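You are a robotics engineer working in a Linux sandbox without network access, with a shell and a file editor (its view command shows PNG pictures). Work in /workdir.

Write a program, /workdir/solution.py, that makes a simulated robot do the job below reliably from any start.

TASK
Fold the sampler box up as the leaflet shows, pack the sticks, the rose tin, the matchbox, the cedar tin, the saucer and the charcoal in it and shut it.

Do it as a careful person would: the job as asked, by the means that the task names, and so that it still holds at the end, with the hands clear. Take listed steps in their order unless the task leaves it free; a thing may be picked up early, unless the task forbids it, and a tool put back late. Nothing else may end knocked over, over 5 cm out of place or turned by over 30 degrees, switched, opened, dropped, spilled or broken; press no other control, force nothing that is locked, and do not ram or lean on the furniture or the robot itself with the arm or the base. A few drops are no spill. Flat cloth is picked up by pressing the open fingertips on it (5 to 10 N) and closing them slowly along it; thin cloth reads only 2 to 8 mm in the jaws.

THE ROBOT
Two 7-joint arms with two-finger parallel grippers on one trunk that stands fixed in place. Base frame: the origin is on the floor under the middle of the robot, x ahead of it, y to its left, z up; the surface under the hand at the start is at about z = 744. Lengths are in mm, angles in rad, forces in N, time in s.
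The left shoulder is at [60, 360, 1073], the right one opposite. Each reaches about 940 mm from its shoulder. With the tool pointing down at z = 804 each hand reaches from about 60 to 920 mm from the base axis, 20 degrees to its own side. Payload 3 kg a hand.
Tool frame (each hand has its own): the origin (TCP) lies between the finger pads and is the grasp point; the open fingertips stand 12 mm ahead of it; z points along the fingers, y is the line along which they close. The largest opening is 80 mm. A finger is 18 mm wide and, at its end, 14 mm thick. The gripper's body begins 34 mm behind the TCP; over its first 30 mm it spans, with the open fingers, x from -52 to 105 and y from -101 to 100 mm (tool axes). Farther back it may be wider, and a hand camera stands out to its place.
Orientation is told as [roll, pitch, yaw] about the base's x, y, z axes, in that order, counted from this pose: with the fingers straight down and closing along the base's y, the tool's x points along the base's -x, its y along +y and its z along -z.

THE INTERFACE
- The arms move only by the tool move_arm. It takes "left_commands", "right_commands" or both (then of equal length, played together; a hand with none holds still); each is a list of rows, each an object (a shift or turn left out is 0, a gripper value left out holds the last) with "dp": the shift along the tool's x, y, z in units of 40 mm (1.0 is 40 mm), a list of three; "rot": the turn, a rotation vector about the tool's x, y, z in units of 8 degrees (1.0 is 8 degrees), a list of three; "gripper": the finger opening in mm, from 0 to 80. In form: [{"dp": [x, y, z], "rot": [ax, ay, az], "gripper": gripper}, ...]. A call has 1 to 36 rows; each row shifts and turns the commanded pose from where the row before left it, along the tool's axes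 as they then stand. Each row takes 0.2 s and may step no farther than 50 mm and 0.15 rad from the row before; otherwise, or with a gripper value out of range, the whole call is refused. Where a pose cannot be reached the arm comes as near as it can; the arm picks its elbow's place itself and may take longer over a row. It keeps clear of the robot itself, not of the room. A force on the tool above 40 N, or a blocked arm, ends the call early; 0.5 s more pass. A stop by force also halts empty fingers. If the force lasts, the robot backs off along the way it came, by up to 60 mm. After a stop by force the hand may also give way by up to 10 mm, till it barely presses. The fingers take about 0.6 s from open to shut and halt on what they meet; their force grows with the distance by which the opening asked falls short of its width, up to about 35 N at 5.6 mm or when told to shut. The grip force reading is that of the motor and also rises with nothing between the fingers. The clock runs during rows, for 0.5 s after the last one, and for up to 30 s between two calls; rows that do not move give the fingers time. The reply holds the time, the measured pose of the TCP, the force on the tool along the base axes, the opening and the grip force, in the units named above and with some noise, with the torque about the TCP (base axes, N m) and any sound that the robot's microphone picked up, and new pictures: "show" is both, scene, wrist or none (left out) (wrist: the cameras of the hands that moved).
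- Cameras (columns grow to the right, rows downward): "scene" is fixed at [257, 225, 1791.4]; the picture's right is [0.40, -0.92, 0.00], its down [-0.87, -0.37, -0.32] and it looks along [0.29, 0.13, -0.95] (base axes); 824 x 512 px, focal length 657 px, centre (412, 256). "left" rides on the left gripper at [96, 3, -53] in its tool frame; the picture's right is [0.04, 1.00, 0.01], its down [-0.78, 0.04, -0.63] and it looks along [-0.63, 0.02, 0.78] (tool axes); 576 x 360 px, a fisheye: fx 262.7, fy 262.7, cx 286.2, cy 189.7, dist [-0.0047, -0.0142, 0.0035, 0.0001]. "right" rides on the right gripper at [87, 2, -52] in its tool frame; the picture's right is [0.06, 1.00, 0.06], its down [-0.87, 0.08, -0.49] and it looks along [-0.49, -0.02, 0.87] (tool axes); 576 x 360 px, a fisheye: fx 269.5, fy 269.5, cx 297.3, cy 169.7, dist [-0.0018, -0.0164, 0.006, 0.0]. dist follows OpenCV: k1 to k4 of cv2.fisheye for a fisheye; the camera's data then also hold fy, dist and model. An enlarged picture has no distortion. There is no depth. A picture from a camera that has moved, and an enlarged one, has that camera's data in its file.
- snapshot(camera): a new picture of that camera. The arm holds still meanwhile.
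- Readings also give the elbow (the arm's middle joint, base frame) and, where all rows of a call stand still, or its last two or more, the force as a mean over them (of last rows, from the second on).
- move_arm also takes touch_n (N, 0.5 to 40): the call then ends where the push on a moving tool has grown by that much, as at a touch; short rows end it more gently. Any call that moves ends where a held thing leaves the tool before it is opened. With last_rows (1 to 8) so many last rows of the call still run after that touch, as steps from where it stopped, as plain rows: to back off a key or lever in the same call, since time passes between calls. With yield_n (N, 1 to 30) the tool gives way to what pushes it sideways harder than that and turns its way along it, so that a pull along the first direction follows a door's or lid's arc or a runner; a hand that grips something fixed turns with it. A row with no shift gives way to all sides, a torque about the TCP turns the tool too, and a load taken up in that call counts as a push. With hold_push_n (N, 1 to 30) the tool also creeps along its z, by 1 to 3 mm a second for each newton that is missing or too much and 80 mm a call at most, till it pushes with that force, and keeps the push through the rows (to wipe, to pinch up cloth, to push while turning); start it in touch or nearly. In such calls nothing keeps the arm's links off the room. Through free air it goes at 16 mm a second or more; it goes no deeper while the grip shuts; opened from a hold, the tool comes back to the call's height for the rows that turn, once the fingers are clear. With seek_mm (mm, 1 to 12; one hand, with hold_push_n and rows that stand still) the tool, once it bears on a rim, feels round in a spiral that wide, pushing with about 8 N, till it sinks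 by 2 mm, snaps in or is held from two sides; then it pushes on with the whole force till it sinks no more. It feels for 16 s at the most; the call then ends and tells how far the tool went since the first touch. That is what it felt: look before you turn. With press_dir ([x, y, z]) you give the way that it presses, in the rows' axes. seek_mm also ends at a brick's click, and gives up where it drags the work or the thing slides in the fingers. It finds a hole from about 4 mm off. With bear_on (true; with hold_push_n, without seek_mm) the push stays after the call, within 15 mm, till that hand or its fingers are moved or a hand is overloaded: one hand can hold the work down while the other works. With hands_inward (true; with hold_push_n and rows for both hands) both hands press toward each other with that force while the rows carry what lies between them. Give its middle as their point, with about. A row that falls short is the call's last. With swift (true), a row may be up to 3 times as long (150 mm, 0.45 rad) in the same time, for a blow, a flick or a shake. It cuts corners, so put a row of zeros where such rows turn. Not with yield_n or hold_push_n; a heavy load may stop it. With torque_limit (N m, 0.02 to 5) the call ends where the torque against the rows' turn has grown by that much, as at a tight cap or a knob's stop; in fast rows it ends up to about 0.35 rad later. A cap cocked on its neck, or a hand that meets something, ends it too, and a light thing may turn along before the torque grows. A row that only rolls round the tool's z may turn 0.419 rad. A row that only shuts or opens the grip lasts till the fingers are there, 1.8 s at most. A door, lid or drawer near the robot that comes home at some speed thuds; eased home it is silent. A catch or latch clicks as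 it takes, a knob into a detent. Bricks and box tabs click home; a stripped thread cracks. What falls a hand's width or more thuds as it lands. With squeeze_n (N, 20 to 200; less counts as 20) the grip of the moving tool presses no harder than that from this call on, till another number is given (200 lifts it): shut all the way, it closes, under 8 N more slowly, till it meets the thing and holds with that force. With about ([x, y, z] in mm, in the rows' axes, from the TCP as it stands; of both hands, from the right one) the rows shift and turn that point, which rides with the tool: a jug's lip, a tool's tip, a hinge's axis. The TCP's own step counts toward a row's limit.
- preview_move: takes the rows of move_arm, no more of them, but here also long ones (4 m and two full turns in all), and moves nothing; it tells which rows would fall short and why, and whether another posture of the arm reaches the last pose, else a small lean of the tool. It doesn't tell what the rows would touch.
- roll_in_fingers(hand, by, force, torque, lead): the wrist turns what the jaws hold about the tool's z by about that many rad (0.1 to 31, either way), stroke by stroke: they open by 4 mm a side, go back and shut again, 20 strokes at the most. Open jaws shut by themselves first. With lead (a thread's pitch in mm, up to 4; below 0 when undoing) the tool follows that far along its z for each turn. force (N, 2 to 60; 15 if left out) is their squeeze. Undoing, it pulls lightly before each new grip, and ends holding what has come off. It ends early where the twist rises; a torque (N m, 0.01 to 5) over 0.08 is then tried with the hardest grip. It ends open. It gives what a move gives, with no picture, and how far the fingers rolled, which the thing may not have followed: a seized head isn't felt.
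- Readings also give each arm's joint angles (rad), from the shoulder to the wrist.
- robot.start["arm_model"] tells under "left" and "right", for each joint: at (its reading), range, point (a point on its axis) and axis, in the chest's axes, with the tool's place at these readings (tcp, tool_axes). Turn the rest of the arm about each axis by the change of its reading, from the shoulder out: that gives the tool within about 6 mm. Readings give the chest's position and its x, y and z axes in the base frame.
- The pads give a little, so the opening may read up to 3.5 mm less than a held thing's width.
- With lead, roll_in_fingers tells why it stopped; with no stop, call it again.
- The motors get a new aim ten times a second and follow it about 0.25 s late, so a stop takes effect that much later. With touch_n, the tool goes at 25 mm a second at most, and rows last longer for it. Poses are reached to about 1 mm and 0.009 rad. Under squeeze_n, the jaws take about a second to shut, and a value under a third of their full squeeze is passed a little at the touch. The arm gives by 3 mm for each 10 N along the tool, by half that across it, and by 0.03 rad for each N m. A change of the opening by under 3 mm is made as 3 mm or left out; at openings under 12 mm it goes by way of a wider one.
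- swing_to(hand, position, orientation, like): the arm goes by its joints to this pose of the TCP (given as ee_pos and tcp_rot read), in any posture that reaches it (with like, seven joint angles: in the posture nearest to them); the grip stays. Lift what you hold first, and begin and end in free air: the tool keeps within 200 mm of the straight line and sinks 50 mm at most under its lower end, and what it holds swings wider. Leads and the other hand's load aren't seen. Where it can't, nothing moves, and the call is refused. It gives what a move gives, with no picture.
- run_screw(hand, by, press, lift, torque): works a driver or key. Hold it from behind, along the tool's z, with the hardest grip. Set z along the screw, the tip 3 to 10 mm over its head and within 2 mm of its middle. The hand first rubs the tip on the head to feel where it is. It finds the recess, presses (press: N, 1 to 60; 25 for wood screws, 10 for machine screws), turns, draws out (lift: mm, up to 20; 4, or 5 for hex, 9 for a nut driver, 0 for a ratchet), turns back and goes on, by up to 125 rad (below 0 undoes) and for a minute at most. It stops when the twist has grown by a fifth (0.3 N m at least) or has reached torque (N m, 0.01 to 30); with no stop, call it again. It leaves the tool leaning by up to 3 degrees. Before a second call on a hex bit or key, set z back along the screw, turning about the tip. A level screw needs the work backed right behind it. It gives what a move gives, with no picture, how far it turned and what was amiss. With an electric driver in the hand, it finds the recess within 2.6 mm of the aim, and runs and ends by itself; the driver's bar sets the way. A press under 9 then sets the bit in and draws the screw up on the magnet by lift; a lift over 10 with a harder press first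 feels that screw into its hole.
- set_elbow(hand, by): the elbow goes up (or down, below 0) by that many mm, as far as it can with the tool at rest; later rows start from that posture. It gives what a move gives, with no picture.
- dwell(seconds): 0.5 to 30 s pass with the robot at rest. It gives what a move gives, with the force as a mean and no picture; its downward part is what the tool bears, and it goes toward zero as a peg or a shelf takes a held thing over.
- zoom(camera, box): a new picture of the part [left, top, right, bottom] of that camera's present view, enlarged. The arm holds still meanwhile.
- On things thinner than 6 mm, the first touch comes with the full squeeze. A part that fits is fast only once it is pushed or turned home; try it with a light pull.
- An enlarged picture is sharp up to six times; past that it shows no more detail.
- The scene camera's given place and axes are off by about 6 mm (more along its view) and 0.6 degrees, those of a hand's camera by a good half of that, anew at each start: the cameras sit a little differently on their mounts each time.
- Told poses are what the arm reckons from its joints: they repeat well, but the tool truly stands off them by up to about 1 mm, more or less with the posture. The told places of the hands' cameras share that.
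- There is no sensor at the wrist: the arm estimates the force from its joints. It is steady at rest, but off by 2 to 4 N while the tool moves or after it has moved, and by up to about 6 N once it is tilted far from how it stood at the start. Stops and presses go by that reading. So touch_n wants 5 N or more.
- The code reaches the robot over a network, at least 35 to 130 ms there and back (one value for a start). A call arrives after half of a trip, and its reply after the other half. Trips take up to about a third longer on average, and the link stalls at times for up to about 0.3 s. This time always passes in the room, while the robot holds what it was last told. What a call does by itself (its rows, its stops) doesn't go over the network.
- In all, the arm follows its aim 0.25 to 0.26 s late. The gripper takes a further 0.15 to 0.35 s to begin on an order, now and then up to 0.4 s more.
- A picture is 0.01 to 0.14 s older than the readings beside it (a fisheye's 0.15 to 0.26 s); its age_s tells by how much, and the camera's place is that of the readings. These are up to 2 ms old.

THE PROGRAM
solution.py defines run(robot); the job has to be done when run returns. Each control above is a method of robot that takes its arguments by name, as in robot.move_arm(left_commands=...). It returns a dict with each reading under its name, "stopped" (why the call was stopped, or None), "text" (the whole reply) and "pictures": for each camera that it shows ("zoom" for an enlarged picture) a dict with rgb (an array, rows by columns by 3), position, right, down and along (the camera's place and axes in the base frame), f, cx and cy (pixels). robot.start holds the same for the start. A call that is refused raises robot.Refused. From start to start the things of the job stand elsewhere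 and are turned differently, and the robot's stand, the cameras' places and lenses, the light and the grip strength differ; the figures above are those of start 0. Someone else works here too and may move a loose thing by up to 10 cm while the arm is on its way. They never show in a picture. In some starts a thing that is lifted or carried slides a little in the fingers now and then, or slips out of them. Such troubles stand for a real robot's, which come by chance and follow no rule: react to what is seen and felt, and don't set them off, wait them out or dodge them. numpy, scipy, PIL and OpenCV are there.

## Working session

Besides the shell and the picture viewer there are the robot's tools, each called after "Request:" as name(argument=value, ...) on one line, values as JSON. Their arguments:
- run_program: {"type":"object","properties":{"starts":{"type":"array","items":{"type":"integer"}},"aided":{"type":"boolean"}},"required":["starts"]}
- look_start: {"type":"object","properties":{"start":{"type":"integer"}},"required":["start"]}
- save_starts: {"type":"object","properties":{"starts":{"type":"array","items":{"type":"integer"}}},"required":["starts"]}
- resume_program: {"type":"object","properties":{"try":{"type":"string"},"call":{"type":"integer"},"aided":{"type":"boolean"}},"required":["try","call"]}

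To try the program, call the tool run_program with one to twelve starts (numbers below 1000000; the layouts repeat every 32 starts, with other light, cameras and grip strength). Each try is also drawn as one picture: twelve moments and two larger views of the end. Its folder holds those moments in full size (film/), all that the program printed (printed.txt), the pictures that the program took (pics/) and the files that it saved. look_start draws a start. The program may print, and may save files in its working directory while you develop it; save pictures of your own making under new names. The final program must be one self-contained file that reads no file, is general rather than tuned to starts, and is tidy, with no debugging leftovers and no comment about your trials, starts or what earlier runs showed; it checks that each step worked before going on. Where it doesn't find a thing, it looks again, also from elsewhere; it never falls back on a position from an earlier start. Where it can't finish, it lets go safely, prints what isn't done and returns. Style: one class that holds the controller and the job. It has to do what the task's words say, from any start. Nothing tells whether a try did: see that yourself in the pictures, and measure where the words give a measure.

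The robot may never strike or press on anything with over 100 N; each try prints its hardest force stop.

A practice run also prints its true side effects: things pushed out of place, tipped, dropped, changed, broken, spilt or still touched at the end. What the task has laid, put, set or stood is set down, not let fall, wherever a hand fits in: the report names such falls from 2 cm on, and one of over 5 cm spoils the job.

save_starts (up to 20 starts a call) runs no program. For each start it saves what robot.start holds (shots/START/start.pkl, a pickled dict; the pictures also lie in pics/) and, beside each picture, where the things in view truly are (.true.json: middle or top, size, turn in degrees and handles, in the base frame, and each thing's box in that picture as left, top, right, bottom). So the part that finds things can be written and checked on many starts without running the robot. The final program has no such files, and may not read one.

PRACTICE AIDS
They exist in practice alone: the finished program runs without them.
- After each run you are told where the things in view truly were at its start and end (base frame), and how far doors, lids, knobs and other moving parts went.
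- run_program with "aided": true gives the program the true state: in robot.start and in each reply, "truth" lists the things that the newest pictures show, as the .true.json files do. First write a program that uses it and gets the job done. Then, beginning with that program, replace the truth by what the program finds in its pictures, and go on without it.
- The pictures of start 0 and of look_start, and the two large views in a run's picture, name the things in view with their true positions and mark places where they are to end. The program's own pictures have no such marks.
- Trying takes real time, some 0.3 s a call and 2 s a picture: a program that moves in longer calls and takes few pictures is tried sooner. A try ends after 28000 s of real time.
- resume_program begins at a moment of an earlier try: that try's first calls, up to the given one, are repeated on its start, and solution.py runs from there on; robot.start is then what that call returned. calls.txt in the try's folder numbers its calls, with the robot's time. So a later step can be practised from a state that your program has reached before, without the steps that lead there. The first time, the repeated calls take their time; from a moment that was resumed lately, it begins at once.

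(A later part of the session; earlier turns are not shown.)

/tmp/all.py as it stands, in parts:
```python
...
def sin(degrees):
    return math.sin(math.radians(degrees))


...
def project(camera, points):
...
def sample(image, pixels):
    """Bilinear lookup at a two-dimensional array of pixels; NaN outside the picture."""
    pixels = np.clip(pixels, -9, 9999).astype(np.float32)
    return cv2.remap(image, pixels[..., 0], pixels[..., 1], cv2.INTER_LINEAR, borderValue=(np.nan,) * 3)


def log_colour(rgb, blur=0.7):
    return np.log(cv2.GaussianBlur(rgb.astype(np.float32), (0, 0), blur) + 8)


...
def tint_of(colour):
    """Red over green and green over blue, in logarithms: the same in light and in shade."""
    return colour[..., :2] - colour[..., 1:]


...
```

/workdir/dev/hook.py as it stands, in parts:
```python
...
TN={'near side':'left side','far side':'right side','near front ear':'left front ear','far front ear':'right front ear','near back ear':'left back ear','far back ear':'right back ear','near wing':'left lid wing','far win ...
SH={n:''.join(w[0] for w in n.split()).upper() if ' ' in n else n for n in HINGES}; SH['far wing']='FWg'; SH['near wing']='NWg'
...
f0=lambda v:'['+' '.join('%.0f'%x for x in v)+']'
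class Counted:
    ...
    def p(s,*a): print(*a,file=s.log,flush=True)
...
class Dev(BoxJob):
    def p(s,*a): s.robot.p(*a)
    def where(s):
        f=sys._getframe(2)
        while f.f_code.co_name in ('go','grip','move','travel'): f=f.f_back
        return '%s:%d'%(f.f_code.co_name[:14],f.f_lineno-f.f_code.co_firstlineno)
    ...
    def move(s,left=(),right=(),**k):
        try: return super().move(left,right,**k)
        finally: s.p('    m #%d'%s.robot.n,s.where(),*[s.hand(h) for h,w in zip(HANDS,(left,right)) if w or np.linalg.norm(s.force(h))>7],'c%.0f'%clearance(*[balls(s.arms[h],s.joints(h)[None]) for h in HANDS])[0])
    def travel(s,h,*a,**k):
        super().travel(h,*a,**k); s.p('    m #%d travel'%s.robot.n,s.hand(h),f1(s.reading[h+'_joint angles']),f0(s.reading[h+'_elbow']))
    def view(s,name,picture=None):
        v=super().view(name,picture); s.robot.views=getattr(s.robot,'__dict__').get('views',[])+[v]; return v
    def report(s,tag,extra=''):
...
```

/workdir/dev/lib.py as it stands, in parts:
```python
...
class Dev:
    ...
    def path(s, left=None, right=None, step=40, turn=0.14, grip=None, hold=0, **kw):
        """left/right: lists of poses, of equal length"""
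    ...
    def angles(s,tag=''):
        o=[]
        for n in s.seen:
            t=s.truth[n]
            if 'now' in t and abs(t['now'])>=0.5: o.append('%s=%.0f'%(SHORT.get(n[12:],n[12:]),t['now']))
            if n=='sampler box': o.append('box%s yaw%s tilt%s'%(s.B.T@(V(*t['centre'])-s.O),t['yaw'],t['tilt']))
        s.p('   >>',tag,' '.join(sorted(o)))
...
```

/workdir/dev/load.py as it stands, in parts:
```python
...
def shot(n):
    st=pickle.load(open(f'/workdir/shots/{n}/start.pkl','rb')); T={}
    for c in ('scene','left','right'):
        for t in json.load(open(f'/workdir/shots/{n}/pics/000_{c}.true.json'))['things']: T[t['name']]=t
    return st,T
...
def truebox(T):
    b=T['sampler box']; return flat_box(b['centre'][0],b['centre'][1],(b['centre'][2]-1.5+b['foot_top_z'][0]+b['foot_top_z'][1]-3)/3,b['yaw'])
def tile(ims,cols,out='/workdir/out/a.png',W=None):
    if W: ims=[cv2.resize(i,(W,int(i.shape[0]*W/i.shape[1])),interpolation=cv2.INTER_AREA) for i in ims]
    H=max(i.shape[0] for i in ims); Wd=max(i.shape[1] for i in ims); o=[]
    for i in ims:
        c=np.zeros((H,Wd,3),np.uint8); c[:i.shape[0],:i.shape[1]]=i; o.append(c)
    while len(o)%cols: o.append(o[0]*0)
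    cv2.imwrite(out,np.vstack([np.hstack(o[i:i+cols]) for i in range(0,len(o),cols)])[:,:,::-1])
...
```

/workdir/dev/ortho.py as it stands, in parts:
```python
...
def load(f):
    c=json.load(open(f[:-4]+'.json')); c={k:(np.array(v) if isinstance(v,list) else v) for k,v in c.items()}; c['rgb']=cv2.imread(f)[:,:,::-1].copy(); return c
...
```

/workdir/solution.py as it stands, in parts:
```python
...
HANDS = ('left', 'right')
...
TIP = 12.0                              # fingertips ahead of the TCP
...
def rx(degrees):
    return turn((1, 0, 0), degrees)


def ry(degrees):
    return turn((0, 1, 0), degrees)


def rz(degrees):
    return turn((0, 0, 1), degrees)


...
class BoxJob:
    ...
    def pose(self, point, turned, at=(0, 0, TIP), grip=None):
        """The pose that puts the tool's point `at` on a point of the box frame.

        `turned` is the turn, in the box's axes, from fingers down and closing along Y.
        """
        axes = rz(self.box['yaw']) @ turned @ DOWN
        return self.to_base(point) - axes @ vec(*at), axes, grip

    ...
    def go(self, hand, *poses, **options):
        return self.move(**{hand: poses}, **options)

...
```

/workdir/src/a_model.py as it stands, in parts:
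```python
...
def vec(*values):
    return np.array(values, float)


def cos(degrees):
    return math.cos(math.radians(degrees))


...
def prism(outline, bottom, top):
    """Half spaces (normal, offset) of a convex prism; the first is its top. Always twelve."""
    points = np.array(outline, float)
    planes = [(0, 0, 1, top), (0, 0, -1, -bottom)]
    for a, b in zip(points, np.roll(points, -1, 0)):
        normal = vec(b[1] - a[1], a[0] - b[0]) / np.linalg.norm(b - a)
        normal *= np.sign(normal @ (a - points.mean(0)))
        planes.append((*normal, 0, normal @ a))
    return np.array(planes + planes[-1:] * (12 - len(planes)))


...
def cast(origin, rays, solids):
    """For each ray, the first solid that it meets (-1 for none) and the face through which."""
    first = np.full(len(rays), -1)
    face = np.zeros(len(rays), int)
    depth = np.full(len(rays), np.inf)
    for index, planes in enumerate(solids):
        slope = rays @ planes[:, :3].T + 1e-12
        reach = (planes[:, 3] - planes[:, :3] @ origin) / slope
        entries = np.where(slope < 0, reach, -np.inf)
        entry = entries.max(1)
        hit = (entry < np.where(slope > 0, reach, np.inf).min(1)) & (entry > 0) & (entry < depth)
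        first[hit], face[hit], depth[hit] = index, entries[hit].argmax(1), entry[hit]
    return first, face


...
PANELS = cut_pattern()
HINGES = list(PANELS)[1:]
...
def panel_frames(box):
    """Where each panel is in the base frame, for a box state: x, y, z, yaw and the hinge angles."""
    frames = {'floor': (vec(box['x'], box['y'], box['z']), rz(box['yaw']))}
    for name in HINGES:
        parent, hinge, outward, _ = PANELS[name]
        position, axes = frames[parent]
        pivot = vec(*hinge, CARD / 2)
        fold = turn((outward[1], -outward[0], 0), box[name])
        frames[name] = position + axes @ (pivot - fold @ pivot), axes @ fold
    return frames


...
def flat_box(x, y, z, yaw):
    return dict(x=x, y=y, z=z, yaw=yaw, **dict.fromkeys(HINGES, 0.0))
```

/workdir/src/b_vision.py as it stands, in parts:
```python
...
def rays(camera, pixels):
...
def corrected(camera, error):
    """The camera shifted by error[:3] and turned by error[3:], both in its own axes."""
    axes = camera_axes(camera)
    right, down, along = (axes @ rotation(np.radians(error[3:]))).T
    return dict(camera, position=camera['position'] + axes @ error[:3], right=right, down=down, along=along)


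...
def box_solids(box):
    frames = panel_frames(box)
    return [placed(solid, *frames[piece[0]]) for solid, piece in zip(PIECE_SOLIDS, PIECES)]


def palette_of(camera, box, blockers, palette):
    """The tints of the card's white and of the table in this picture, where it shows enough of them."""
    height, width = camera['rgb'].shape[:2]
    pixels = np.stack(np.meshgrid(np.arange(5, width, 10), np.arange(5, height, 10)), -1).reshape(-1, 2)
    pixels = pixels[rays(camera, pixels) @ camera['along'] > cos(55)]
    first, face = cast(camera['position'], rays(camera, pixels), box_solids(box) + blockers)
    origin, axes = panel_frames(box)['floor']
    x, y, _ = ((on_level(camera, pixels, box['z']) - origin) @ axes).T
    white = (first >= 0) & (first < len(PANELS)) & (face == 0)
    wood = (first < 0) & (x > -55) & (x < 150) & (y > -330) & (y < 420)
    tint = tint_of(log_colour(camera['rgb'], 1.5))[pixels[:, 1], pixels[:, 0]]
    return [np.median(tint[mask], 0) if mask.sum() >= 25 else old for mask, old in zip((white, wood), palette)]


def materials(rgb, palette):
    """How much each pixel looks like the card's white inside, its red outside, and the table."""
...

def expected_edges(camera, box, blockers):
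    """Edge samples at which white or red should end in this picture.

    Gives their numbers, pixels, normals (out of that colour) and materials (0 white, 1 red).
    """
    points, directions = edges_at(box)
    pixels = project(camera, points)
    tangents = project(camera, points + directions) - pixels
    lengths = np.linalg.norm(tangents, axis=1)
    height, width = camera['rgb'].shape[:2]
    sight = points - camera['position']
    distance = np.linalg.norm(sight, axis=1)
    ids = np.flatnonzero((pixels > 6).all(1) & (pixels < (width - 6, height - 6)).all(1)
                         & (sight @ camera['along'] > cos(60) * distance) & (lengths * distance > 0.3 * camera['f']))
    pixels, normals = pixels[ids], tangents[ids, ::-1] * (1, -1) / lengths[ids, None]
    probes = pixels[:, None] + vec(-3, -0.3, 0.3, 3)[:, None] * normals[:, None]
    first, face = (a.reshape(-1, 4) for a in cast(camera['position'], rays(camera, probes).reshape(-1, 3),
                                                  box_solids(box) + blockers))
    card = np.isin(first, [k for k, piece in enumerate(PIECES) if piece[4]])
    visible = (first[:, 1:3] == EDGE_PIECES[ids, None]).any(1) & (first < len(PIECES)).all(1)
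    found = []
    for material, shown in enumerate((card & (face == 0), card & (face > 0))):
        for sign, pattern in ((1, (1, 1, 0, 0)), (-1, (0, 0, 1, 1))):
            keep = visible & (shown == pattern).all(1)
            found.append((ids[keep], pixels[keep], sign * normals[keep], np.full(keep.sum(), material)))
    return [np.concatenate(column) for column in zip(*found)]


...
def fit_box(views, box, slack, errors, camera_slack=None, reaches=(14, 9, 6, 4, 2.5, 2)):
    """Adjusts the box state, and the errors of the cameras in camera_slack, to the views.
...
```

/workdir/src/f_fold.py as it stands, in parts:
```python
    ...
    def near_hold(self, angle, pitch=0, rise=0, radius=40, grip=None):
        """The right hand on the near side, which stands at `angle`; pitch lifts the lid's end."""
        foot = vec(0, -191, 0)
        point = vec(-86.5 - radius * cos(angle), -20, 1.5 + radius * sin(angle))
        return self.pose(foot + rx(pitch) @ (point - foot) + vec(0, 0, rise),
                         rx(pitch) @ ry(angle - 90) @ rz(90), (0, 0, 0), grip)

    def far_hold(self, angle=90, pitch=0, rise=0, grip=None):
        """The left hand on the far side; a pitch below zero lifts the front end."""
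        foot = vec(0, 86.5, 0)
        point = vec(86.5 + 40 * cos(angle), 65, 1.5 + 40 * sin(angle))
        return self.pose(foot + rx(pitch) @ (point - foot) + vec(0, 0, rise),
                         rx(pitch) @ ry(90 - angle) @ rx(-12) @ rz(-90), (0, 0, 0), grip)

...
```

```bash
cd /workdir
diff <(sed -n '/def raise_far_side/,/def sweep_ear/p' runs/063_start14/solution.py) <(sed -n '/def raise_far_side/,/def sweep_ear/p' src/f_fold.py); sed -n '/== raise_far/,$p' runs/063_start14/log.txt | head -12 | cut -c1-170
cat >> dev/hook.py <<'EOF'
def peek(s,tag,*cams):
    s.robot.seen=set(); s.robot.views=[]; [s.view(c) for c in cams or HANDS]; s.report(tag)
Dev.peek=peek
EOF
cat > dev/x.py <<'EOF'
def _l(self):
    def hook(x, z, lean):
        return self.pose((x, 50, z), ry(lean) @ rx(-8) @ rz(-90), (0, 40, TIP), 80)
    self.travel('left', hook(143, 70, 16), hook(143, 3, 16), hook(114, 16, -9), self.far_hold())
    self.go('right', self.near_hold(66, 6, 4))
    self.go('left', hook(143, 16, 16), stride=15)
    self.go('left', hook(143, 3, 16), stride=4,hold=1); self.peek('down')
    self.go('left', hook(128, 3, 16), stride=4,hold=1); self.peek('in')
    for a,b in zip([hook(126, 3, 8), hook(124, 3, 0), hook(120, 10, -5), hook(114, 16, -9)],[self.near_hold(72, 3, 2)] + [self.near_hold(76)] * 3):
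        self.move([a],[b],stride=8,hold=1); self.peek('roll')
_l.__name__='raise_far_side'; Dev.raise_far_side=_l
EOF
X=dev/x.py STOP=fold_front_ears dev/build 064_start14 56
```

```text
4c4
<             return self.pose((x, 50, z), ry(lean) @ rz(-90), (0, 40, TIP), 80)
---
>             return self.pose((x, 50, z), ry(lean) @ rx(-8) @ rz(-90), (0, 40, TIP), 80)
21c21,22
<         self.go('left', self.far_hold(), self.far_hold(rise=-2), hold=1)
---
>         self.box.update(self.squared(self.roomy_depth('right', (-100, -122), 120)))
>         self.go('left', self.far_hold(), self.far_hold(rise=-2), stride=8, twist=3, hold=1)
24,115c25
<     def steps(self):
<         return [self.survey, self.draw_to_edge, self.raise_near_side, self.raise_far_side]
< 
< 
< def run(robot):
<     for step in BoxJob(robot).steps():
<         step()
< 
< 
< # ---- dev only ----
< import pickle, time, traceback, sys
< np.set_printoptions(suppress=True, precision=1, linewidth=200)
< STATE=None; STOP=None
< TN={'near side':'left side','far side':'right side','near front ear':'left front ear','far front ear':'right front ear','near back ear':'left back ear','far back ear':'right back ear','near wing':'left lid wing','far wing':'right lid wing','flap':'lid flap'}
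< SH={n:''.join(w[0] for w in n.split()).upper() if ' ' in n else n for n in HINGES}; SH['far wing']='FWg'; SH['near wing']='NWg'
< f1=lambda v:'['+' '.join('%.1f'%x for x in v)+']'
< f0=lambda v:'['+' '.join('%.0f'%x for x in v)+']'
< class Counted:
<     def __init__(s,robot,n): s._r=robot; s.n=n; s.start=robot.start; s.Refused=robot.Refused; s.truth={}; s.seen=set(); s.take(robot.start); s.log=open('log.txt','w')
<     def p(s,*a): print(*a,file=s.log,flush=True)
<     def take(s,r):
<         for t in r.get('truth') or []: s.truth[t['name']]=t; s.seen.add(t['name'])
<     def __getattr__(s,k):
<         f=getattr(s._r,k)
<         def g(**kw):
<             s.n+=1
<             try: r=f(**kw)
<             except s.Refused as e: s.p('  ! refused',k,str(e)[:200]); raise
<             s.take(r)
<             if k in ('move_arm','swing_to'):
<                 extra=[l for l in r['text'].split('\n') if not l.startswith(('time','left_','right_','chest','left joints','right joints','stops so far','stopped in'))]
<                 if extra: s.p('  ! #%d'%s.n,str(extra)[:260])
<             return r
<         return g
< class Dev(BoxJob):
<     def p(s,*a): s.robot.p(*a)
<     def where(s):
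<         f=sys._getframe(2)
<         while f.f_code.co_name in ('go','grip','move','travel'): f=f.f_back
<         return '%s:%d'%(f.f_code.co_name[:14],f.f_lineno-f.f_code.co_firstlineno)
<     def hand(s,h):
<         p,R=s.measured(h); return '%s%s F%s w%.1f'%(h[0],f0(s.to_box(p+R[:,2]*12)),f0(rz(-s.box['yaw'])@s.force(h)),s.opening(h))
<     def move(s,left=(),right=(),**k):
<         try: return super().move(left,right,**k)
<         finally: s.p('    m #%d'%s.robot.n,s.where(),*[s.hand(h) for h,w in zip(HANDS,(left,right)) if w or np.linalg.norm(s.force(h))>7])
<     def travel(s,h,*a,**k):
<         super().travel(h,*a,**k); s.p('    m #%d travel'%s.robot.n,s.hand(h),f1(s.reading[h+'_joint angles']),f0(s.reading[h+'_elbow']))
<     def view(s,name,picture=None):
<         v=super().view(name,picture); s.robot.views=getattr(s.robot,'__dict__').get('views',[])+[v]; return v
<     def report(s,tag,extra=''):
<         T=s.robot.truth; seen=s.robot.seen; o=[]
<         if 'sampler box' in seen:
<             t=T['sampler box']; o.append('err%s y%.1f'%(f1(s.to_box(vec(*t['centre']))-(0,0,1.5)),t['yaw']-s.box['yaw'])+(' TILT%d'%t['tilt'] if t['tilt'] else ''))
<         for n in HINGES:
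<             k='sampler box '+TN.get(n,n); t=T[k]['now'] if k in seen else None
<             if abs(s.box[n])>2.5 or (t and abs(t)>2.5): o.append('%s=%.0f'%(SH[n],s.box[n])+('' if t is not None and abs(t-s.box[n])<1.6 else '?' if t is None else '(%.0f)'%t))
<         s.p('  L #%d'%s.robot.n,tag,extra,*o)
<         V=s.robot.__dict__.get('views',[]); ims=[]
<         for v in V:
<             cam=corrected(v,s.errors[v['name']]); im=v['rgb'].copy(); ids,px,nr,kind=expected_edges(cam,s.box,v['blockers']); off=seek_edges(v,px,nr,kind,np.full(len(px),4.))
<             for p,o_ in zip(px,off): cv2.circle(im,tuple(np.int32(p*16).tolist()),14,(0,255,0) if abs(o_)<3 else (0,80,255),-1,shift=4)
<             cv2.putText(im,'%d %s'%(s.robot.n,tag),(4,14),0,.5,(255,255,0),1); ims.append(cv2.resize(im,(576,360)))
<         if ims: cv2.imwrite('fit%03d.jpg'%s.robot.n,np.hstack(ims[-4:])[:,:,::-1])
<         if V: pickle.dump(dict(views=[{k:x for k,x in v.items() if k not in ('materials','brightness')} for v in V],box=s.box,before=getattr(s,'before',None),errors=s.errors,edge=s.edge,truth={k:T[k] for k in seen}),open('look%03d.pkl'%s.robot.n,'wb'))
<         s.robot.views=[]; s.robot.seen=set()
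<     def look(s,*hands,**k):
<         s.robot.seen=set(); s.robot.views=[]; b=dict(s.box); s.before=(b,k); r=super().look(*hands,**k)
<         s.report(s.where(),'%.2f mv%s'%(r,f0([*(rz(-b['yaw'])@vec(s.box['x']-b['x'],s.box['y']-b['y'],0))[:2],s.box['yaw']-b['yaw']]))); return r
<     def survey(s):
<         super().survey(); s.report('survey','edge %.0f skew %.1f camL %s camR %s'%(s.from_edge(),s.box['yaw']-s.edge[1],f1(s.errors['left']),f1(s.errors['right'])))
< def run(robot):
<     st=pickle.loads(STATE) if STATE else None
<     robot=Counted(robot,st['n'] if st else 0); states={}
<     if st: job=Dev.__new__(Dev); job.__dict__.update(st['job']); job.robot=robot; job.reading=robot.start
<     else: job=Dev(robot)
<     t0=time.time()
<     try:
<         for k,step in enumerate(job.steps()):
<             if st and step.__name__!=st['next'] and not states: continue
<             if k and (states or not st): job.reading=robot.dwell(seconds=0.5)
<             states[robot.n]=pickle.dumps(dict(n=robot.n,next=step.__name__,job={a:b for a,b in job.__dict__.items() if a not in ('robot','reading')}))
<             robot.p('==',step.__name__,'MARK',robot.n,'%.0fs'%(time.time()-t0))
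<             if step.__name__==STOP: break
<             step()
<         else:
<             job.reading=robot.dwell(seconds=0.5); robot.p('== END MARK',robot.n,'%.0fs'%(time.time()-t0))
<             states[robot.n]=pickle.dumps(dict(n=robot.n,next=None,job={a:b for a,b in job.__dict__.items() if a not in ('robot','reading')}))
<     except Exception as e:
<         robot.p('!! FAIL',repr(e),[(f.name,f.lineno) for f in traceback.extract_tb(e.__traceback__)[1:]])
<         for h in HANDS: robot.p('  ! q',h,job.reading[h+'_joint angles'])
<         robot.views=[]; robot.seen=set(); [job.view(n) for n in (*HANDS,'scene')]; job.report('fail')
<     finally: pickle.dump(states,open('states.pkl','wb'))
---
>     def sweep_ear(self, hand, sign, stroke, height=20):
== raise_far_side MARK 53 98s
    m #54 raise_far_side:6 l[82 201 129] F[-0 -2 -0] w80.1
    m #55 travel l[104 50 129] F[-0 -1 -0] w80.1 [0.3 0.8 0.2 1.3 -0.0 1.3 -1.1] [330 274 1235]
    m #56 raise_far_side:7 r[-98 -24 49] F[1 -0 0] w2.8
    m #57 raise_far_side:8 l[105 50 27] F[-0 -1 1] w80.1
    m #58 raise_far_side:9 l[91 51 15] F[4 -1 -1] w80.1
    m #59 raise_far_side:10 l[79 52 13] F[12 1 1] w80.1 r[-97 -20 29] F[-9 -4 4] w3.1
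    m #60 raise_far_side:12 l[49 51 40] F[6 -0 1] w80.1 r[-97 -20 29] F[-4 -1 3] w2.8
  L #62 raise_far_side:13 0.78 mv[-4 0 1] err[1.0 -0.5 -0.4] y-0.3 NS=72 FS=82
    m #63 raise_far_side:14 l[26 50 39] F[5 -1 0] w80.1
  L #65 raise_far_side:15 0.67 mv[0 1 0] err[0.8 -0.3 0.6] y-0.8 TILT1 NS=72 FS=126(128)
    m #66 raise_far_side:16 l[89 62 30] F[0 -0 -1] w80.1
```

Request:
resume_program(try="064_start14", call=56, aided=true)

```text
start 14: the program ran to its end; ended at 106 s after 23 calls; force stops 0; side effects: sampler is still touched; sampler right side is still touched; sampler left side is still touched; picture: runs/068_start14/film.png
truly, at the start (base frame, mm): sampler box middle [650.0, 23.0, 739.0], turned 9.0 degrees; sticks middle [615.0, -324.0, 747.0], turned 104.0 degrees; sampler box inside top [649.0, 25.0, 740.0], turned 9.0 degrees; rose tin middle [762.0, -265.0, 748.0], turned 24.0 degrees; matchbox middle [750.0, -364.0, 745.0], turned 101.0 degrees; cedar tin middle [850.0, -270.0, 748.0], turned 123.0 degrees; saucer middle [553.0, -238.0, 746.0], turned -167.0 degrees; charcoal middle [625.0, -203.0, 747.0], turned -168.0 degrees; sampler box left back ear middle [523.0, 116.0, 739.0], turned to 0.0 degrees (shut 90.0, open 0.0); sampler box left side middle [540.0, 6.0, 739.0], turned to 0.0 degrees (shut 90.0, open 0.0); sampler box left lid wing middle [516.0, 226.0, 739.0], turned to 0.0 degrees (shut 90.0, open 0.0); sampler box back wall middle [633.0, 133.0, 739.0], turned to -0.0 degrees (shut 90.0, open 0.0); sampler box left front ear middle [557.0, -105.0, 739.0], turned to -0.0 degrees (shut 90.0, open 0.0); sampler box lid middle [616.0, 238.0, 739.0], turned to 0.0 degrees (shut 90.0, open 0.0);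 sampler box front wall middle [667.0, -87.0, 739.0], turned to -0.0 degrees (shut 90.0, open 0.0); sampler box wall top middle [671.0, -114.0, 739.0], turned to -0.0 degrees (shut 90.0, open 0.0)
truly, at the end (base frame, mm): sampler box middle [568.0, 16.0, 739.0], turned 1.0 degrees; sticks middle [615.0, -324.0, 747.0], turned 104.0 degrees; sampler box inside top [568.0, 18.0, 740.0], turned 1.0 degrees; rose tin middle [762.0, -265.0, 748.0], turned 24.0 degrees; matchbox middle [750.0, -364.0, 745.0], turned 101.0 degrees; cedar tin middle [850.0, -270.0, 748.0], turned 123.0 degrees; saucer middle [553.0, -238.0, 746.0], turned -167.0 degrees; charcoal middle [625.0, -203.0, 747.0], turned -168.0 degrees; sampler box left side middle [479.0, 14.0, 763.0], turned to 84.2 degrees (shut 90.0, open 0.0); sampler box right back ear middle [674.0, 129.0, 749.0], turned to 1.3 degrees (shut 90.0, open 0.0); sampler box right side middle [677.0, 19.0, 748.0], turned to 22.0 degrees (shut 90.0, open 0.0); sampler box left front ear middle [482.0, -99.0, 763.0], turned to 0.0 degrees (shut 90.0, open 0.0); sampler box back wall middle [565.0, 127.0, 739.0], turned to 0.0 degrees (shut 90.0, open 0.0); sampler box left back ear middle [477.0, 124.0, 763.0], turned to 0.6 degrees (shut 90.0, open 0.0); sampler box front wall middle [571.0, -95.0, 739.0], turned to 0.0 degrees (shut 90.0, open 0.0); sampler box wall top middle [572.0, -123.0, 739.0], turned to -0.0 degrees (shut 90.0, open 0.0)
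truly, parts that move: sampler box left back ear turns from 90 (shut) to 0 (open) degrees: 0 at the start, 0 to 1.4 on the way, 0.6 at the end; sampler box left side turns from 90 (shut) to 0 (open) degrees: 0 at the start, 0 to 128.4 on the way, 84.2 at the end; sampler box left lid wing turns from 90 (shut) to 0 (open) degrees: 0 at the start, 0 to 0 on the way, 0 at the end; sampler box back wall turns from 90 (shut) to 0 (open) degrees: -0 at the start, -1.9 to 1.5 on the way, 0 at the end; sampler box left front ear turns from 90 (shut) to 0 (open) degrees: -0 at the start, -0 to -0 on the way, 0 at the end; sampler box lid turns from 90 (shut) to 0 (open) degrees: 0 at the start, 0 to 0 on the way, 0 at the end; sampler box front wall turns from 90 (shut) to 0 (open) degrees: -0 at the start, -0 to -0 on the way, 0 at the end; sampler box wall top turns from 90 (shut) to 0 (open) degrees: -0 at the start, -0 to -0 on the way, -0 at the end
```

```bash
cd /workdir && M=1 CUT=180 dev/lg 1; cat > dev/fits <<'EOF'
#!/bin/bash
# fits RUN(or -) cols width n1 n2 ... ; n may be 96l / 96r
cd /workdir; D=$1; [ "$D" = - ] && D=$(ls runs | tail -1); shift
python3 - $D "$@" <<'E'
import sys,cv2,numpy as np,glob
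D,cols,W=sys.argv[1],int(sys.argv[2]),int(sys.argv[3]); ims=[]
for a in sys.argv[4:] or [f[-7:-4] for f in sorted(glob.glob(f'runs/{D}/fit*.jpg'))]:
    d=D
    if ':' in a: d,a=a.split(':')
    im=cv2.imread('runs/%s/fit%03d.jpg'%(d,int(a.rstrip('lrs')))); p=[im[:,k:k+576] for k in range(0,im.shape[1],576)]
    ims+=[p[min('lrs'.index(a[-1]),len(p)-1)]] if a[-1] in 'lrs' else p
ims=[cv2.resize(i,(W,W*360//576),interpolation=cv2.INTER_AREA) for i in ims]
while len(ims)%cols: ims.append(ims[0]*0)
cv2.imwrite('out/a.png',np.vstack([np.hstack(ims[i:i+cols]) for i in range(0,len(ims),cols)]))
E
EOF
chmod +x dev/fits; dev/fits - 4 400
```

```text
#### runs/068_start14
== raise_far_side MARK 56 0s
    m #57 _l:3 l[83 200 129] F[0 -0 -1] w70.0 c223
    m #58 travel l[105 50 129] F[1 0 0] w70.0 [-0.4 1.2 1.2 1.4 -0.8 1.4 -0.7] [372 405 1159]
    m #59 _l:4 r[-97 -23 49] F[0 -1 1] w2.8 c189
    m #60 _l:5 l[104 50 27] F[1 -0 0] w78.4 c116
    m #61 _l:6 l[105 50 16] F[-1 -0 4] w77.8 c110
  L #63 down  err[3.6 -7.3 9.7] y-2.3 TILT4 NS=71(63)
    m #64 _l:7 l[94 52 15] F[10 2 0] w80.1 r[-101 -24 48] F[-6 -4 2] w2.8 c107
  L #66 in  err[-4.3 -6.9 8.7] y-1.3 TILT3 NS=71(68)
    m #67 _l:9 l[91 52 9] F[10 3 -2] w80.1 r[-99 -22 39] F[-8 -5 4] w3.1 c87
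  L #69 roll  err[-6.3 -5.9 2.7] y-1.3 TILT2 NS=71(79)
    m #70 _l:9 l[89 53 5] F[14 5 -2] w80.1 r[-97 -21 36] F[-12 -12 24] w3.4 c74
  L #72 roll  err[-7.2 -3.8 -0.3] y-1.3 NS=71(83) FS=1(3)
    m #73 _l:9 l[88 54 9] F[18 4 1] w80.1 r[-97 -20 36] F[-12 -11 23] w3.4 c73
  L #75 roll  err[-7.2 -3.8 -0.3] y-1.3 NS=71(83) FS=1(13)
    m #76 _l:9 l[85 56 13] F[23 7 4] w80.1 r[-97 -20 36] F[-12 -12 24] w3.6 c76
  L #78 roll  err[-8.2 -2.8 -0.3] y-1.3 NS=71(84) FS=1(22)
== fold_front_ears MARK 79 30s
```

View /workdir/out/a.png

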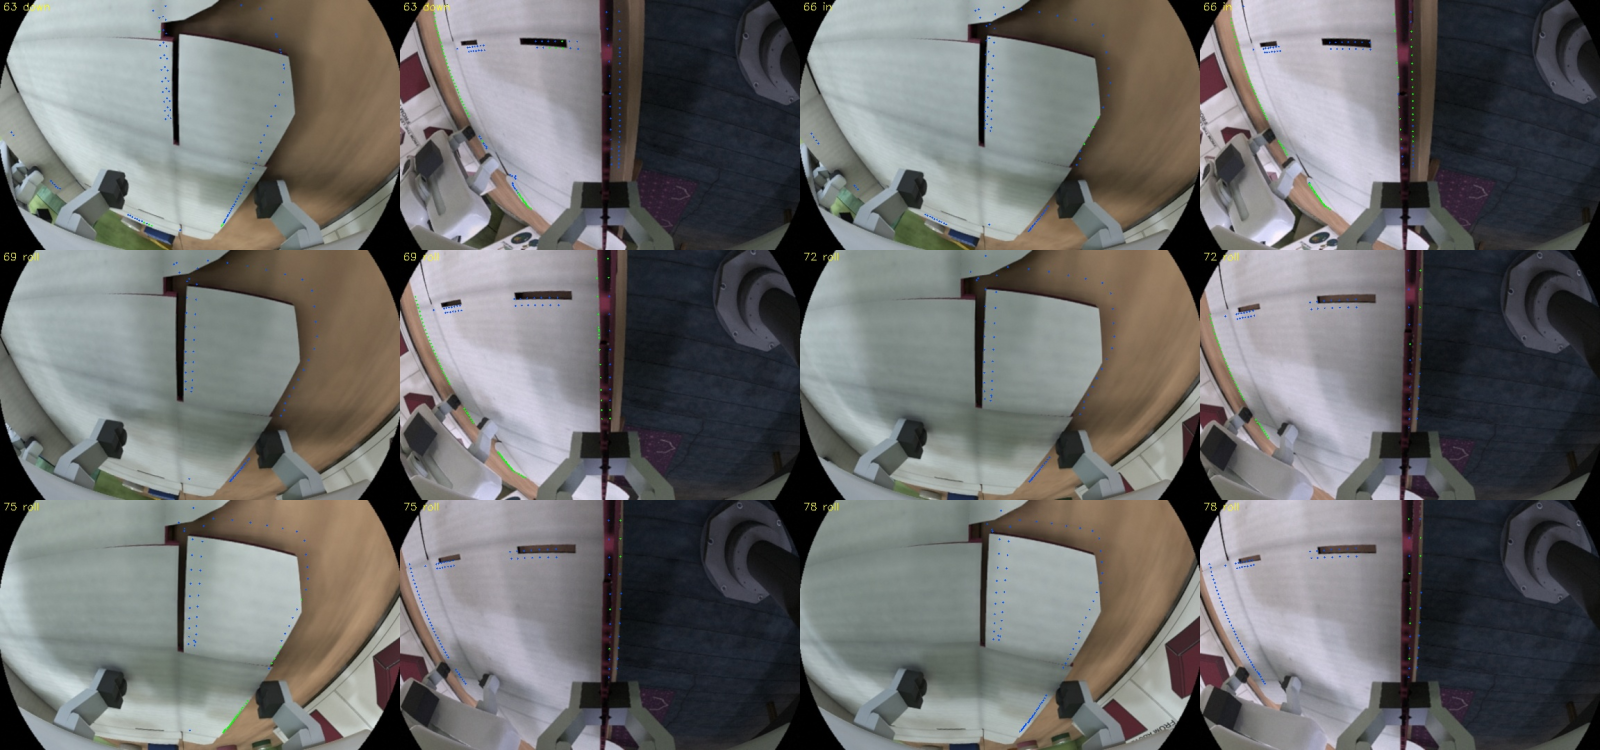

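```bash
cd /workdir
python3 - <<'EOF'
import re
p='/workdir/src/a_model.py'; s=open(p).read()
s=s.replace('''    """Where each panel is in the base frame, for a box state: x, y, z, yaw and the hinge angles."""
    frames = {'floor': (vec(box['x'], box['y'], box['z']), rz(box['yaw']))}
''','''    """Where each panel is in the base frame, for a box state as flat_box gives it."""
    frames = {'floor': (vec(box['x'], box['y'], box['z'] + box['lift']), rz(box['yaw']) @ rx(box['pitch']) @ ry(box['roll']))}
''')
s=s.replace("return dict(x=x, y=y, z=z, yaw=yaw, **dict.fromkeys(HINGES, 0.0))","return dict(x=x, y=y, z=z, yaw=yaw, **dict.fromkeys(['lift', 'pitch', 'roll', *HINGES], 0.0))")
s=s.replace('''    for index, planes in enumerate(solids):
        slope = rays @ planes[:, :3].T + 1e-12
        reach = (planes[:, 3] - planes[:, :3] @ origin) / slope
        entries = np.where(slope < 0, reach, -np.inf)
        entry = entries.max(1)
        hit = (entry < np.where(slope > 0, reach, np.inf).min(1)) & (entry > 0) & (entry < depth)
        first[hit], face[hit], depth[hit] = index, entries[hit].argmax(1), entry[hit]
''','''    for index, planes in enumerate(solids):
        slope = planes[:, :3] @ rays.T + 1e-12
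        reach = (planes[:, 3] - planes[:, :3] @ origin)[:, None] / slope
        entries = np.where(slope < 0, reach, -np.inf)
        entry = entries.max(0)
        hit = (entry < np.where(slope > 0, reach, np.inf).min(0)) & (entry > 0) & (entry < depth)
        first[hit], face[hit], depth[hit] = index, entries[:, hit].argmax(0), entry[hit]
''')
s=s.replace("the first is its top. Always twelve.","the first is its top.").replace("return np.array(planes + planes[-1:] * (12 - len(planes)))","return np.array(planes)")
open(p,'w').write(s)
p='/workdir/src/b_vision.py'; s=open(p).read()
s=s.replace('''def expected_edges(''','''def search_box(cameras, box, trials):
    """Coarse search for the box state whose white and red areas match the pictures best.

    trials lists, one after the other, a part of the state and the changes to try for it.
    """
    samples = []
    for camera in cameras:
        pixels, sight = pixel_grid(camera, 8)
        free = cast(camera['position'], sight, camera['blockers'])[0] < 0
        white, red, _ = cv2.blur(camera['materials'], (5, 5))[pixels[free, 1], pixels[free, 0]].T
        samples.append((camera['position'], sight[free], 2 * white + red - 1, 2 * red + white - 1))

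    def agreement(state):
        solids, total = box_solids(state)[:len(PANELS)], 0
        for origin, sight, as_white, as_red in samples:
            first, face = cast(origin, sight, solids)
            total += np.where(face == 0, as_white, as_red)[first >= 0].sum()
        return total

    for name, changes in trials:
        states = [dict(box, **{name: box[name] + change}) for change in changes
                  if name not in HINGES or -12 < box[name] + change < 180 or not change]
        box = max(states, key=lambda state: agreement(state) - 0.4 * min(abs(state[name] - box[name]), 40))
    return box


def expected_edges(''')
s=s.replace('''    height, width = camera['rgb'].shape[:2]
    pixels = np.stack(np.meshgrid(np.arange(5, width, 10), np.arange(5, height, 10)), -1).reshape(-1, 2)
    pixels = pixels[rays(camera, pixels) @ camera['along'] > cos(55)]
    first, face = cast(camera['position'], rays(camera, pixels), box_solids(box) + blockers)
''','''    pixels, sight = pixel_grid(camera, 10)
    first, face = cast(camera['position'], sight, box_solids(box) + blockers)
''')
s=s.replace('''def palette_of(''','''def pixel_grid(camera, spacing):
    """Evenly spread pixels, short of the lens's dark rim, and their rays."""
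    height, width = camera['rgb'].shape[:2]
    pixels = np.stack(np.meshgrid(np.arange(4, width, spacing), np.arange(4, height, spacing)), -1).reshape(-1, 2)
    sight = rays(camera, pixels)
    inside = sight @ camera['along'] > cos(56)
    return pixels[inside], sight[inside]


def palette_of(''')
open(p,'w').write(s)
EOF
cat > dev/t_look.py <<'EOF'
# replays saved looks: args = run globs ; env P=1 perturbs the pose
from load import *
exec(open('/workdir/dev/hook.py').read().split('class Counted')[0])
def one(f):
    L=pickle.load(open(f,'rb'))
    if not L['before'] or len(L['views'])>2: return None
    b,k=L['before']; b=dict(flat_box(0,0,0,0),**b); ex=k.get('expect') or {}; b.update(ex)
    V=[dict(v,materials=materials(v['rgb'],v['palette']),brightness=v['rgb'][...,1:].mean(2,dtype=np.float32)) for v in L['views']]
    C=[corrected(v,L['errors'][v['name']]) for v in V]; t0=time.time()
    tr=[(n,range(-180,180,12)) for n in HINGES if n in ex]
    if os.environ.get('P'):
        r=np.random.default_rng(len(f)+int(f[-7:-4])); b['x']+=r.uniform(-70,70); b['y']+=r.uniform(-70,70); b['yaw']+=r.uniform(-15,15)
        tr=[(n,s*u*np.arange(-3,4)) for s in (30,15,8,8,4) for n,u in (('x',1),('y',1),('yaw',.3))]+tr
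    b=search_box(C,b,tr); t1=time.time()
    b,_,share,doubt=fit_box(V,b,dict(x=8,y=8,yaw=4,**{n:15 if n in ex else 2 for n in HINGES}),L['errors'])
    T=L['truth']; o=[]
    if 'sampler box' in T: t=T['sampler box']; o.append('err%s y%.0f'%(f0(vec(*t['centre'])[:2]-(b['x'],b['y'])),t['yaw']-b['yaw']))
    for n in ex:
        t=T.get('sampler box '+TN.get(n,n),{}).get('now'); o.append('%s=%.0f'%(SH[n],b[n])+('?' if t is None else '' if abs(t-b[n])<3 else '(%.0f)'%t)+('~%.0f'%doubt[n] if doubt[n]>4 else ''))
    return '%s %s %.1f+%.1fs %.2f '%(f.split('/')[-2],f[-7:-4],t1-t0,time.time()-t1,share)+' '.join(o)
if __name__=='__main__':
    from multiprocessing import Pool
    for l in Pool(2).imap(one,[f for a in sys.argv[1:] for f in sorted(glob.glob('/workdir/runs/'+a+('' if 'look' in a else '/look*')+'.pkl'))]):
        if l: print(l,flush=True)
EOF
cd dev; export OMP_NUM_THREADS=1; python3 t_look.py '064*' ; P=1 python3 t_look.py '064_start3'
```

```text
064_start14 035 0.0+0.1s 0.94 err[-1 -0] y-0
064_start14 046 0.0+0.2s 0.93 err[-1 0] y0 NS=64
064_start14 049 0.0+0.1s 0.96 err[-1 0] y-0 NS=128
064_start14 055 0.0+0.1s 0.76 err[-0 -0] y-0 NS=71
064_start14 065 0.0+0.1s 0.83 err[1 -1] y-0 FS=7
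064_start14 068 0.0+0.1s 0.48 err[1 -1] y-1 FS=73(6)~9
064_start3 035 0.0+0.1s 0.86 err[-0 -0] y0
064_start3 046 0.0+0.1s 0.89 err[-1 -0] y0 NS=68
064_start3 049 0.0+0.1s 0.97 err[-1 0] y-0 NS=130
064_start3 055 0.0+0.2s 0.90 err[0 -0] y-0 NS=70
064_start3 065 0.0+0.1s 0.73 err[-1 -0] y0 FS=82
064_start3 068 0.0+0.2s 0.80 err[-1 -0] y0 FS=129
064_start3 075 0.1+0.2s 0.56 err[-0 -1] y0 NS=61? FS=89
064_start3 086 0.1+0.2s 0.82 err[0 -1] y-0 NFE=59 FFE=78
064_start3 096 0.2+0.1s 0.76 err[0 -1] y0 FW=75 WT=21(26)~8 IW=14(7)~9 NFE=86(82)~15 FFE=89~15
064_start3 103 0.2+0.1s 0.65 err[0 -2] y-0 FW=88 WT=94~6 IW=38(33)~6 NS=84?
064_start3 113 0.1+0.1s 0.67 err[-0 0] y-0 WT=80(86)~5 IW=71(64)~5
064_start3 121 0.1+0.2s 0.30 err[-13 -2] y-2 WT=103(52)~10 IW=71(48)~11
064_start3 035 0.3+0.1s 0.86 err[-0 -0] y0
064_start3 046 0.3+0.1s 0.90 err[-1 -0] y0 NS=68
064_start3 049 0.3+0.1s 0.75 err[2 39] y-0 NS=129
064_start3 055 0.3+0.2s 0.90 err[0 -0] y-0 NS=70
064_start3 065 0.3+0.1s 0.73 err[-1 -0] y0 FS=82
064_start3 068 0.3+0.1s 0.80 err[-1 -0] y0 FS=129
064_start3 075 0.3+0.2s 0.55 err[-0 -1] y0 NS=61? FS=89
064_start3 086 0.3+0.2s 0.81 err[0 -1] y-0 NFE=59 FFE=78
064_start3 096 0.4+0.1s 0.76 err[0 -1] y0 FW=75 WT=22(26)~8 IW=14(7)~9 NFE=86(82)~15 FFE=89~15
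064_start3 103 0.4+0.1s 0.65 err[0 -2] y-0 FW=88 WT=92(97)~6 IW=40(33)~6 NS=85?
064_start3 113 0.3+0.1s 0.65 err[-0 -0] y-0 WT=76(86)~5 IW=75(64)~6
064_start3 121 0.4+0.2s 0.35 err[-12 -2] y-2 WT=90(52)~11 IW=90(48)~11
```

```bash
cd /workdir/dev && cat > /tmp/m.py <<'EOF'
import sys; sys.path.insert(0,'/workdir/dev')
from load import *
N=['sticks','rose tin','matchbox','cedar tin','saucer','charcoal']
ims=[]
for n in (1,3,5,8,12,14,17,20,24,27,28,30):
    st,T=shot(n); c=st['pictures']['right']; ims.append(c['rgb'])
    if n==1: print(T['sticks'],T['saucer'])
tile(ims,3,W=520)
print({k:{(tuple(shot(n)[1][k]['size']),shot(n)[1][k]['tilt']) for n in range(32) if k in shot(n)[1]} for k in N})
EOF
python3 /tmp/m.py
```

```text
{'name': 'sticks', 'centre': [604.0, -395.0, 744.0], 'size': [115.0, 26.0, 20.0], 'yaw': -86.0, 'tilt': 0, 'foot_top_z': [734.0, 754.0], 'box': [287, 143, 372, 176]} {'name': 'saucer', 'centre': [818.0, -310.0, 743.0], 'size': [48.0, 48.0, 16.0], 'yaw': 98.0, 'tilt': 0, 'foot_top_z': [734.0, 751.0], 'box': [362, 252, 392, 275]}
{'sticks': {((115.0, 26.0, 20.0), 0)}, 'rose tin': {((48.0, 48.0, 22.0), 0)}, 'matchbox': {((53.0, 36.0, 16.0), 0)}, 'cedar tin': {((48.0, 48.0, 22.0), 0)}, 'saucer': {((48.0, 48.0, 16.0), 0)}, 'charcoal': {((52.0, 34.0, 20.0), 0)}}
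```

View /workdir/out/a.png

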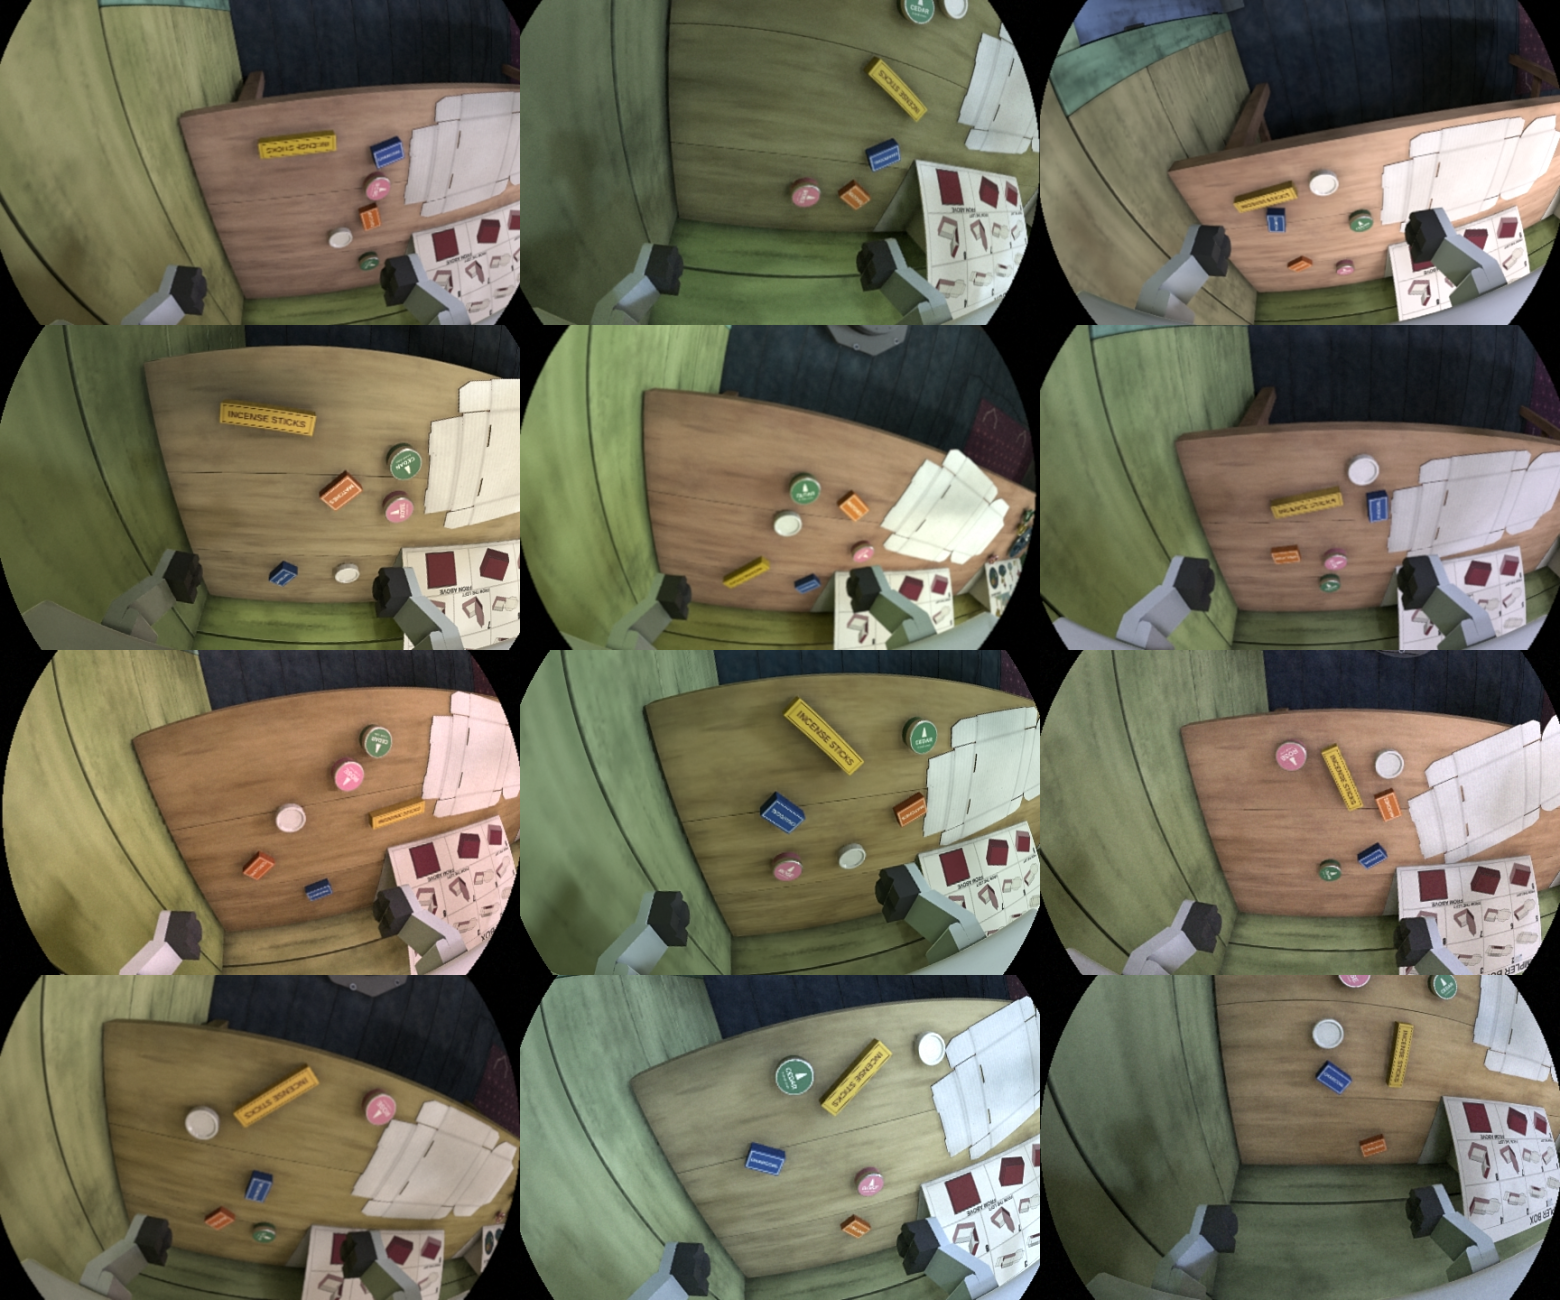

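```bash
cd /workdir/dev && cat > /tmp/m.py <<'EOF'
import sys; sys.path.insert(0,'/workdir/dev')
from load import *
np.set_printoptions(precision=2)
N=['sticks','rose tin','matchbox','cedar tin','saucer','charcoal']
D={k:[] for k in N+['wood']}
for n in range(32):
    st,T=shot(n); c=st['pictures']['right']; b=truebox(T)
    pal=palette_of(c,b,[],[None,None])
    if pal[0] is None: continue
    L=log_colour(c['rgb']); 
    for k in N:
        if k not in T: continue
        t=T[k]; u,v=np.meshgrid(np.linspace(-.33,.33,12),np.linspace(-.33,.33,12))
        P=np.stack([u*t['size'][0],v*t['size'][1],0*u+t['size'][2]/2],-1)@rz(t['yaw']).T+t['centre']
        if (rays(c,project(c,P[0,0]))@c['along'])<cos(52): continue
        s=sample(L,project(c,P)).reshape(-1,3)
        if np.isnan(s).any(): continue
        a=np.linspace(0,6.28,40); Q=np.stack([np.cos(a)*(t['size'][0]/2+30),np.sin(a)*(t['size'][1]/2+30),0*a],-1)[None]@rz(t['yaw']).T+t['centre']
        w=np.nanmedian(sample(L,project(c,Q))[0],0)
        D[k].append([*(np.median(tint_of(s),0)-pal[0]),np.median(s[:,1])-w[1],*(np.median(tint_of(s),0)-tint_of(w))]); D['wood'].append([*(tint_of(w)-pal[0]),0,0,0])
for k,v in D.items(): v=np.array(v); print(k,len(v),np.median(v,0),v.min(0),v.max(0))
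EOF
python3 /tmp/m.py
```

```text
sticks 32 [0.15 0.69 0.21 0.03 0.44] [ 0.09  0.53  0.03 -0.08  0.23] [0.22 1.   0.4  0.1  0.82]
rose tin 31 [ 0.32 -0.08  0.1   0.18 -0.36] [ 0.24 -0.14 -0.09  0.06 -0.5 ] [ 0.38  0.06  0.28  0.32 -0.17]
matchbox 32 [ 0.41  0.45 -0.04  0.28  0.19] [ 0.27  0.31 -0.19  0.18  0.02] [0.56 0.61 0.15 0.37 0.37]
cedar tin 30 [-0.24  0.23  0.02 -0.38 -0.05] [-0.36  0.16 -0.16 -0.49 -0.18] [-0.11  0.32  0.24 -0.18  0.09]
saucer 31 [ 0.    0.02  0.49 -0.14 -0.23] [-0.02 -0.02  0.28 -0.23 -0.41] [ 0.07  0.09  0.71 -0.01 -0.09]
charcoal 32 [-0.23 -0.37 -0.27 -0.37 -0.63] [-0.33 -0.5  -0.94 -0.47 -0.89] [-0.03 -0.02 -0.04 -0.18 -0.18]
wood 188 [0.14 0.26 0.   0.   0.  ] [-0.04  0.11  0.    0.    0.  ] [0.25 0.51 0.   0.   0.  ]
```

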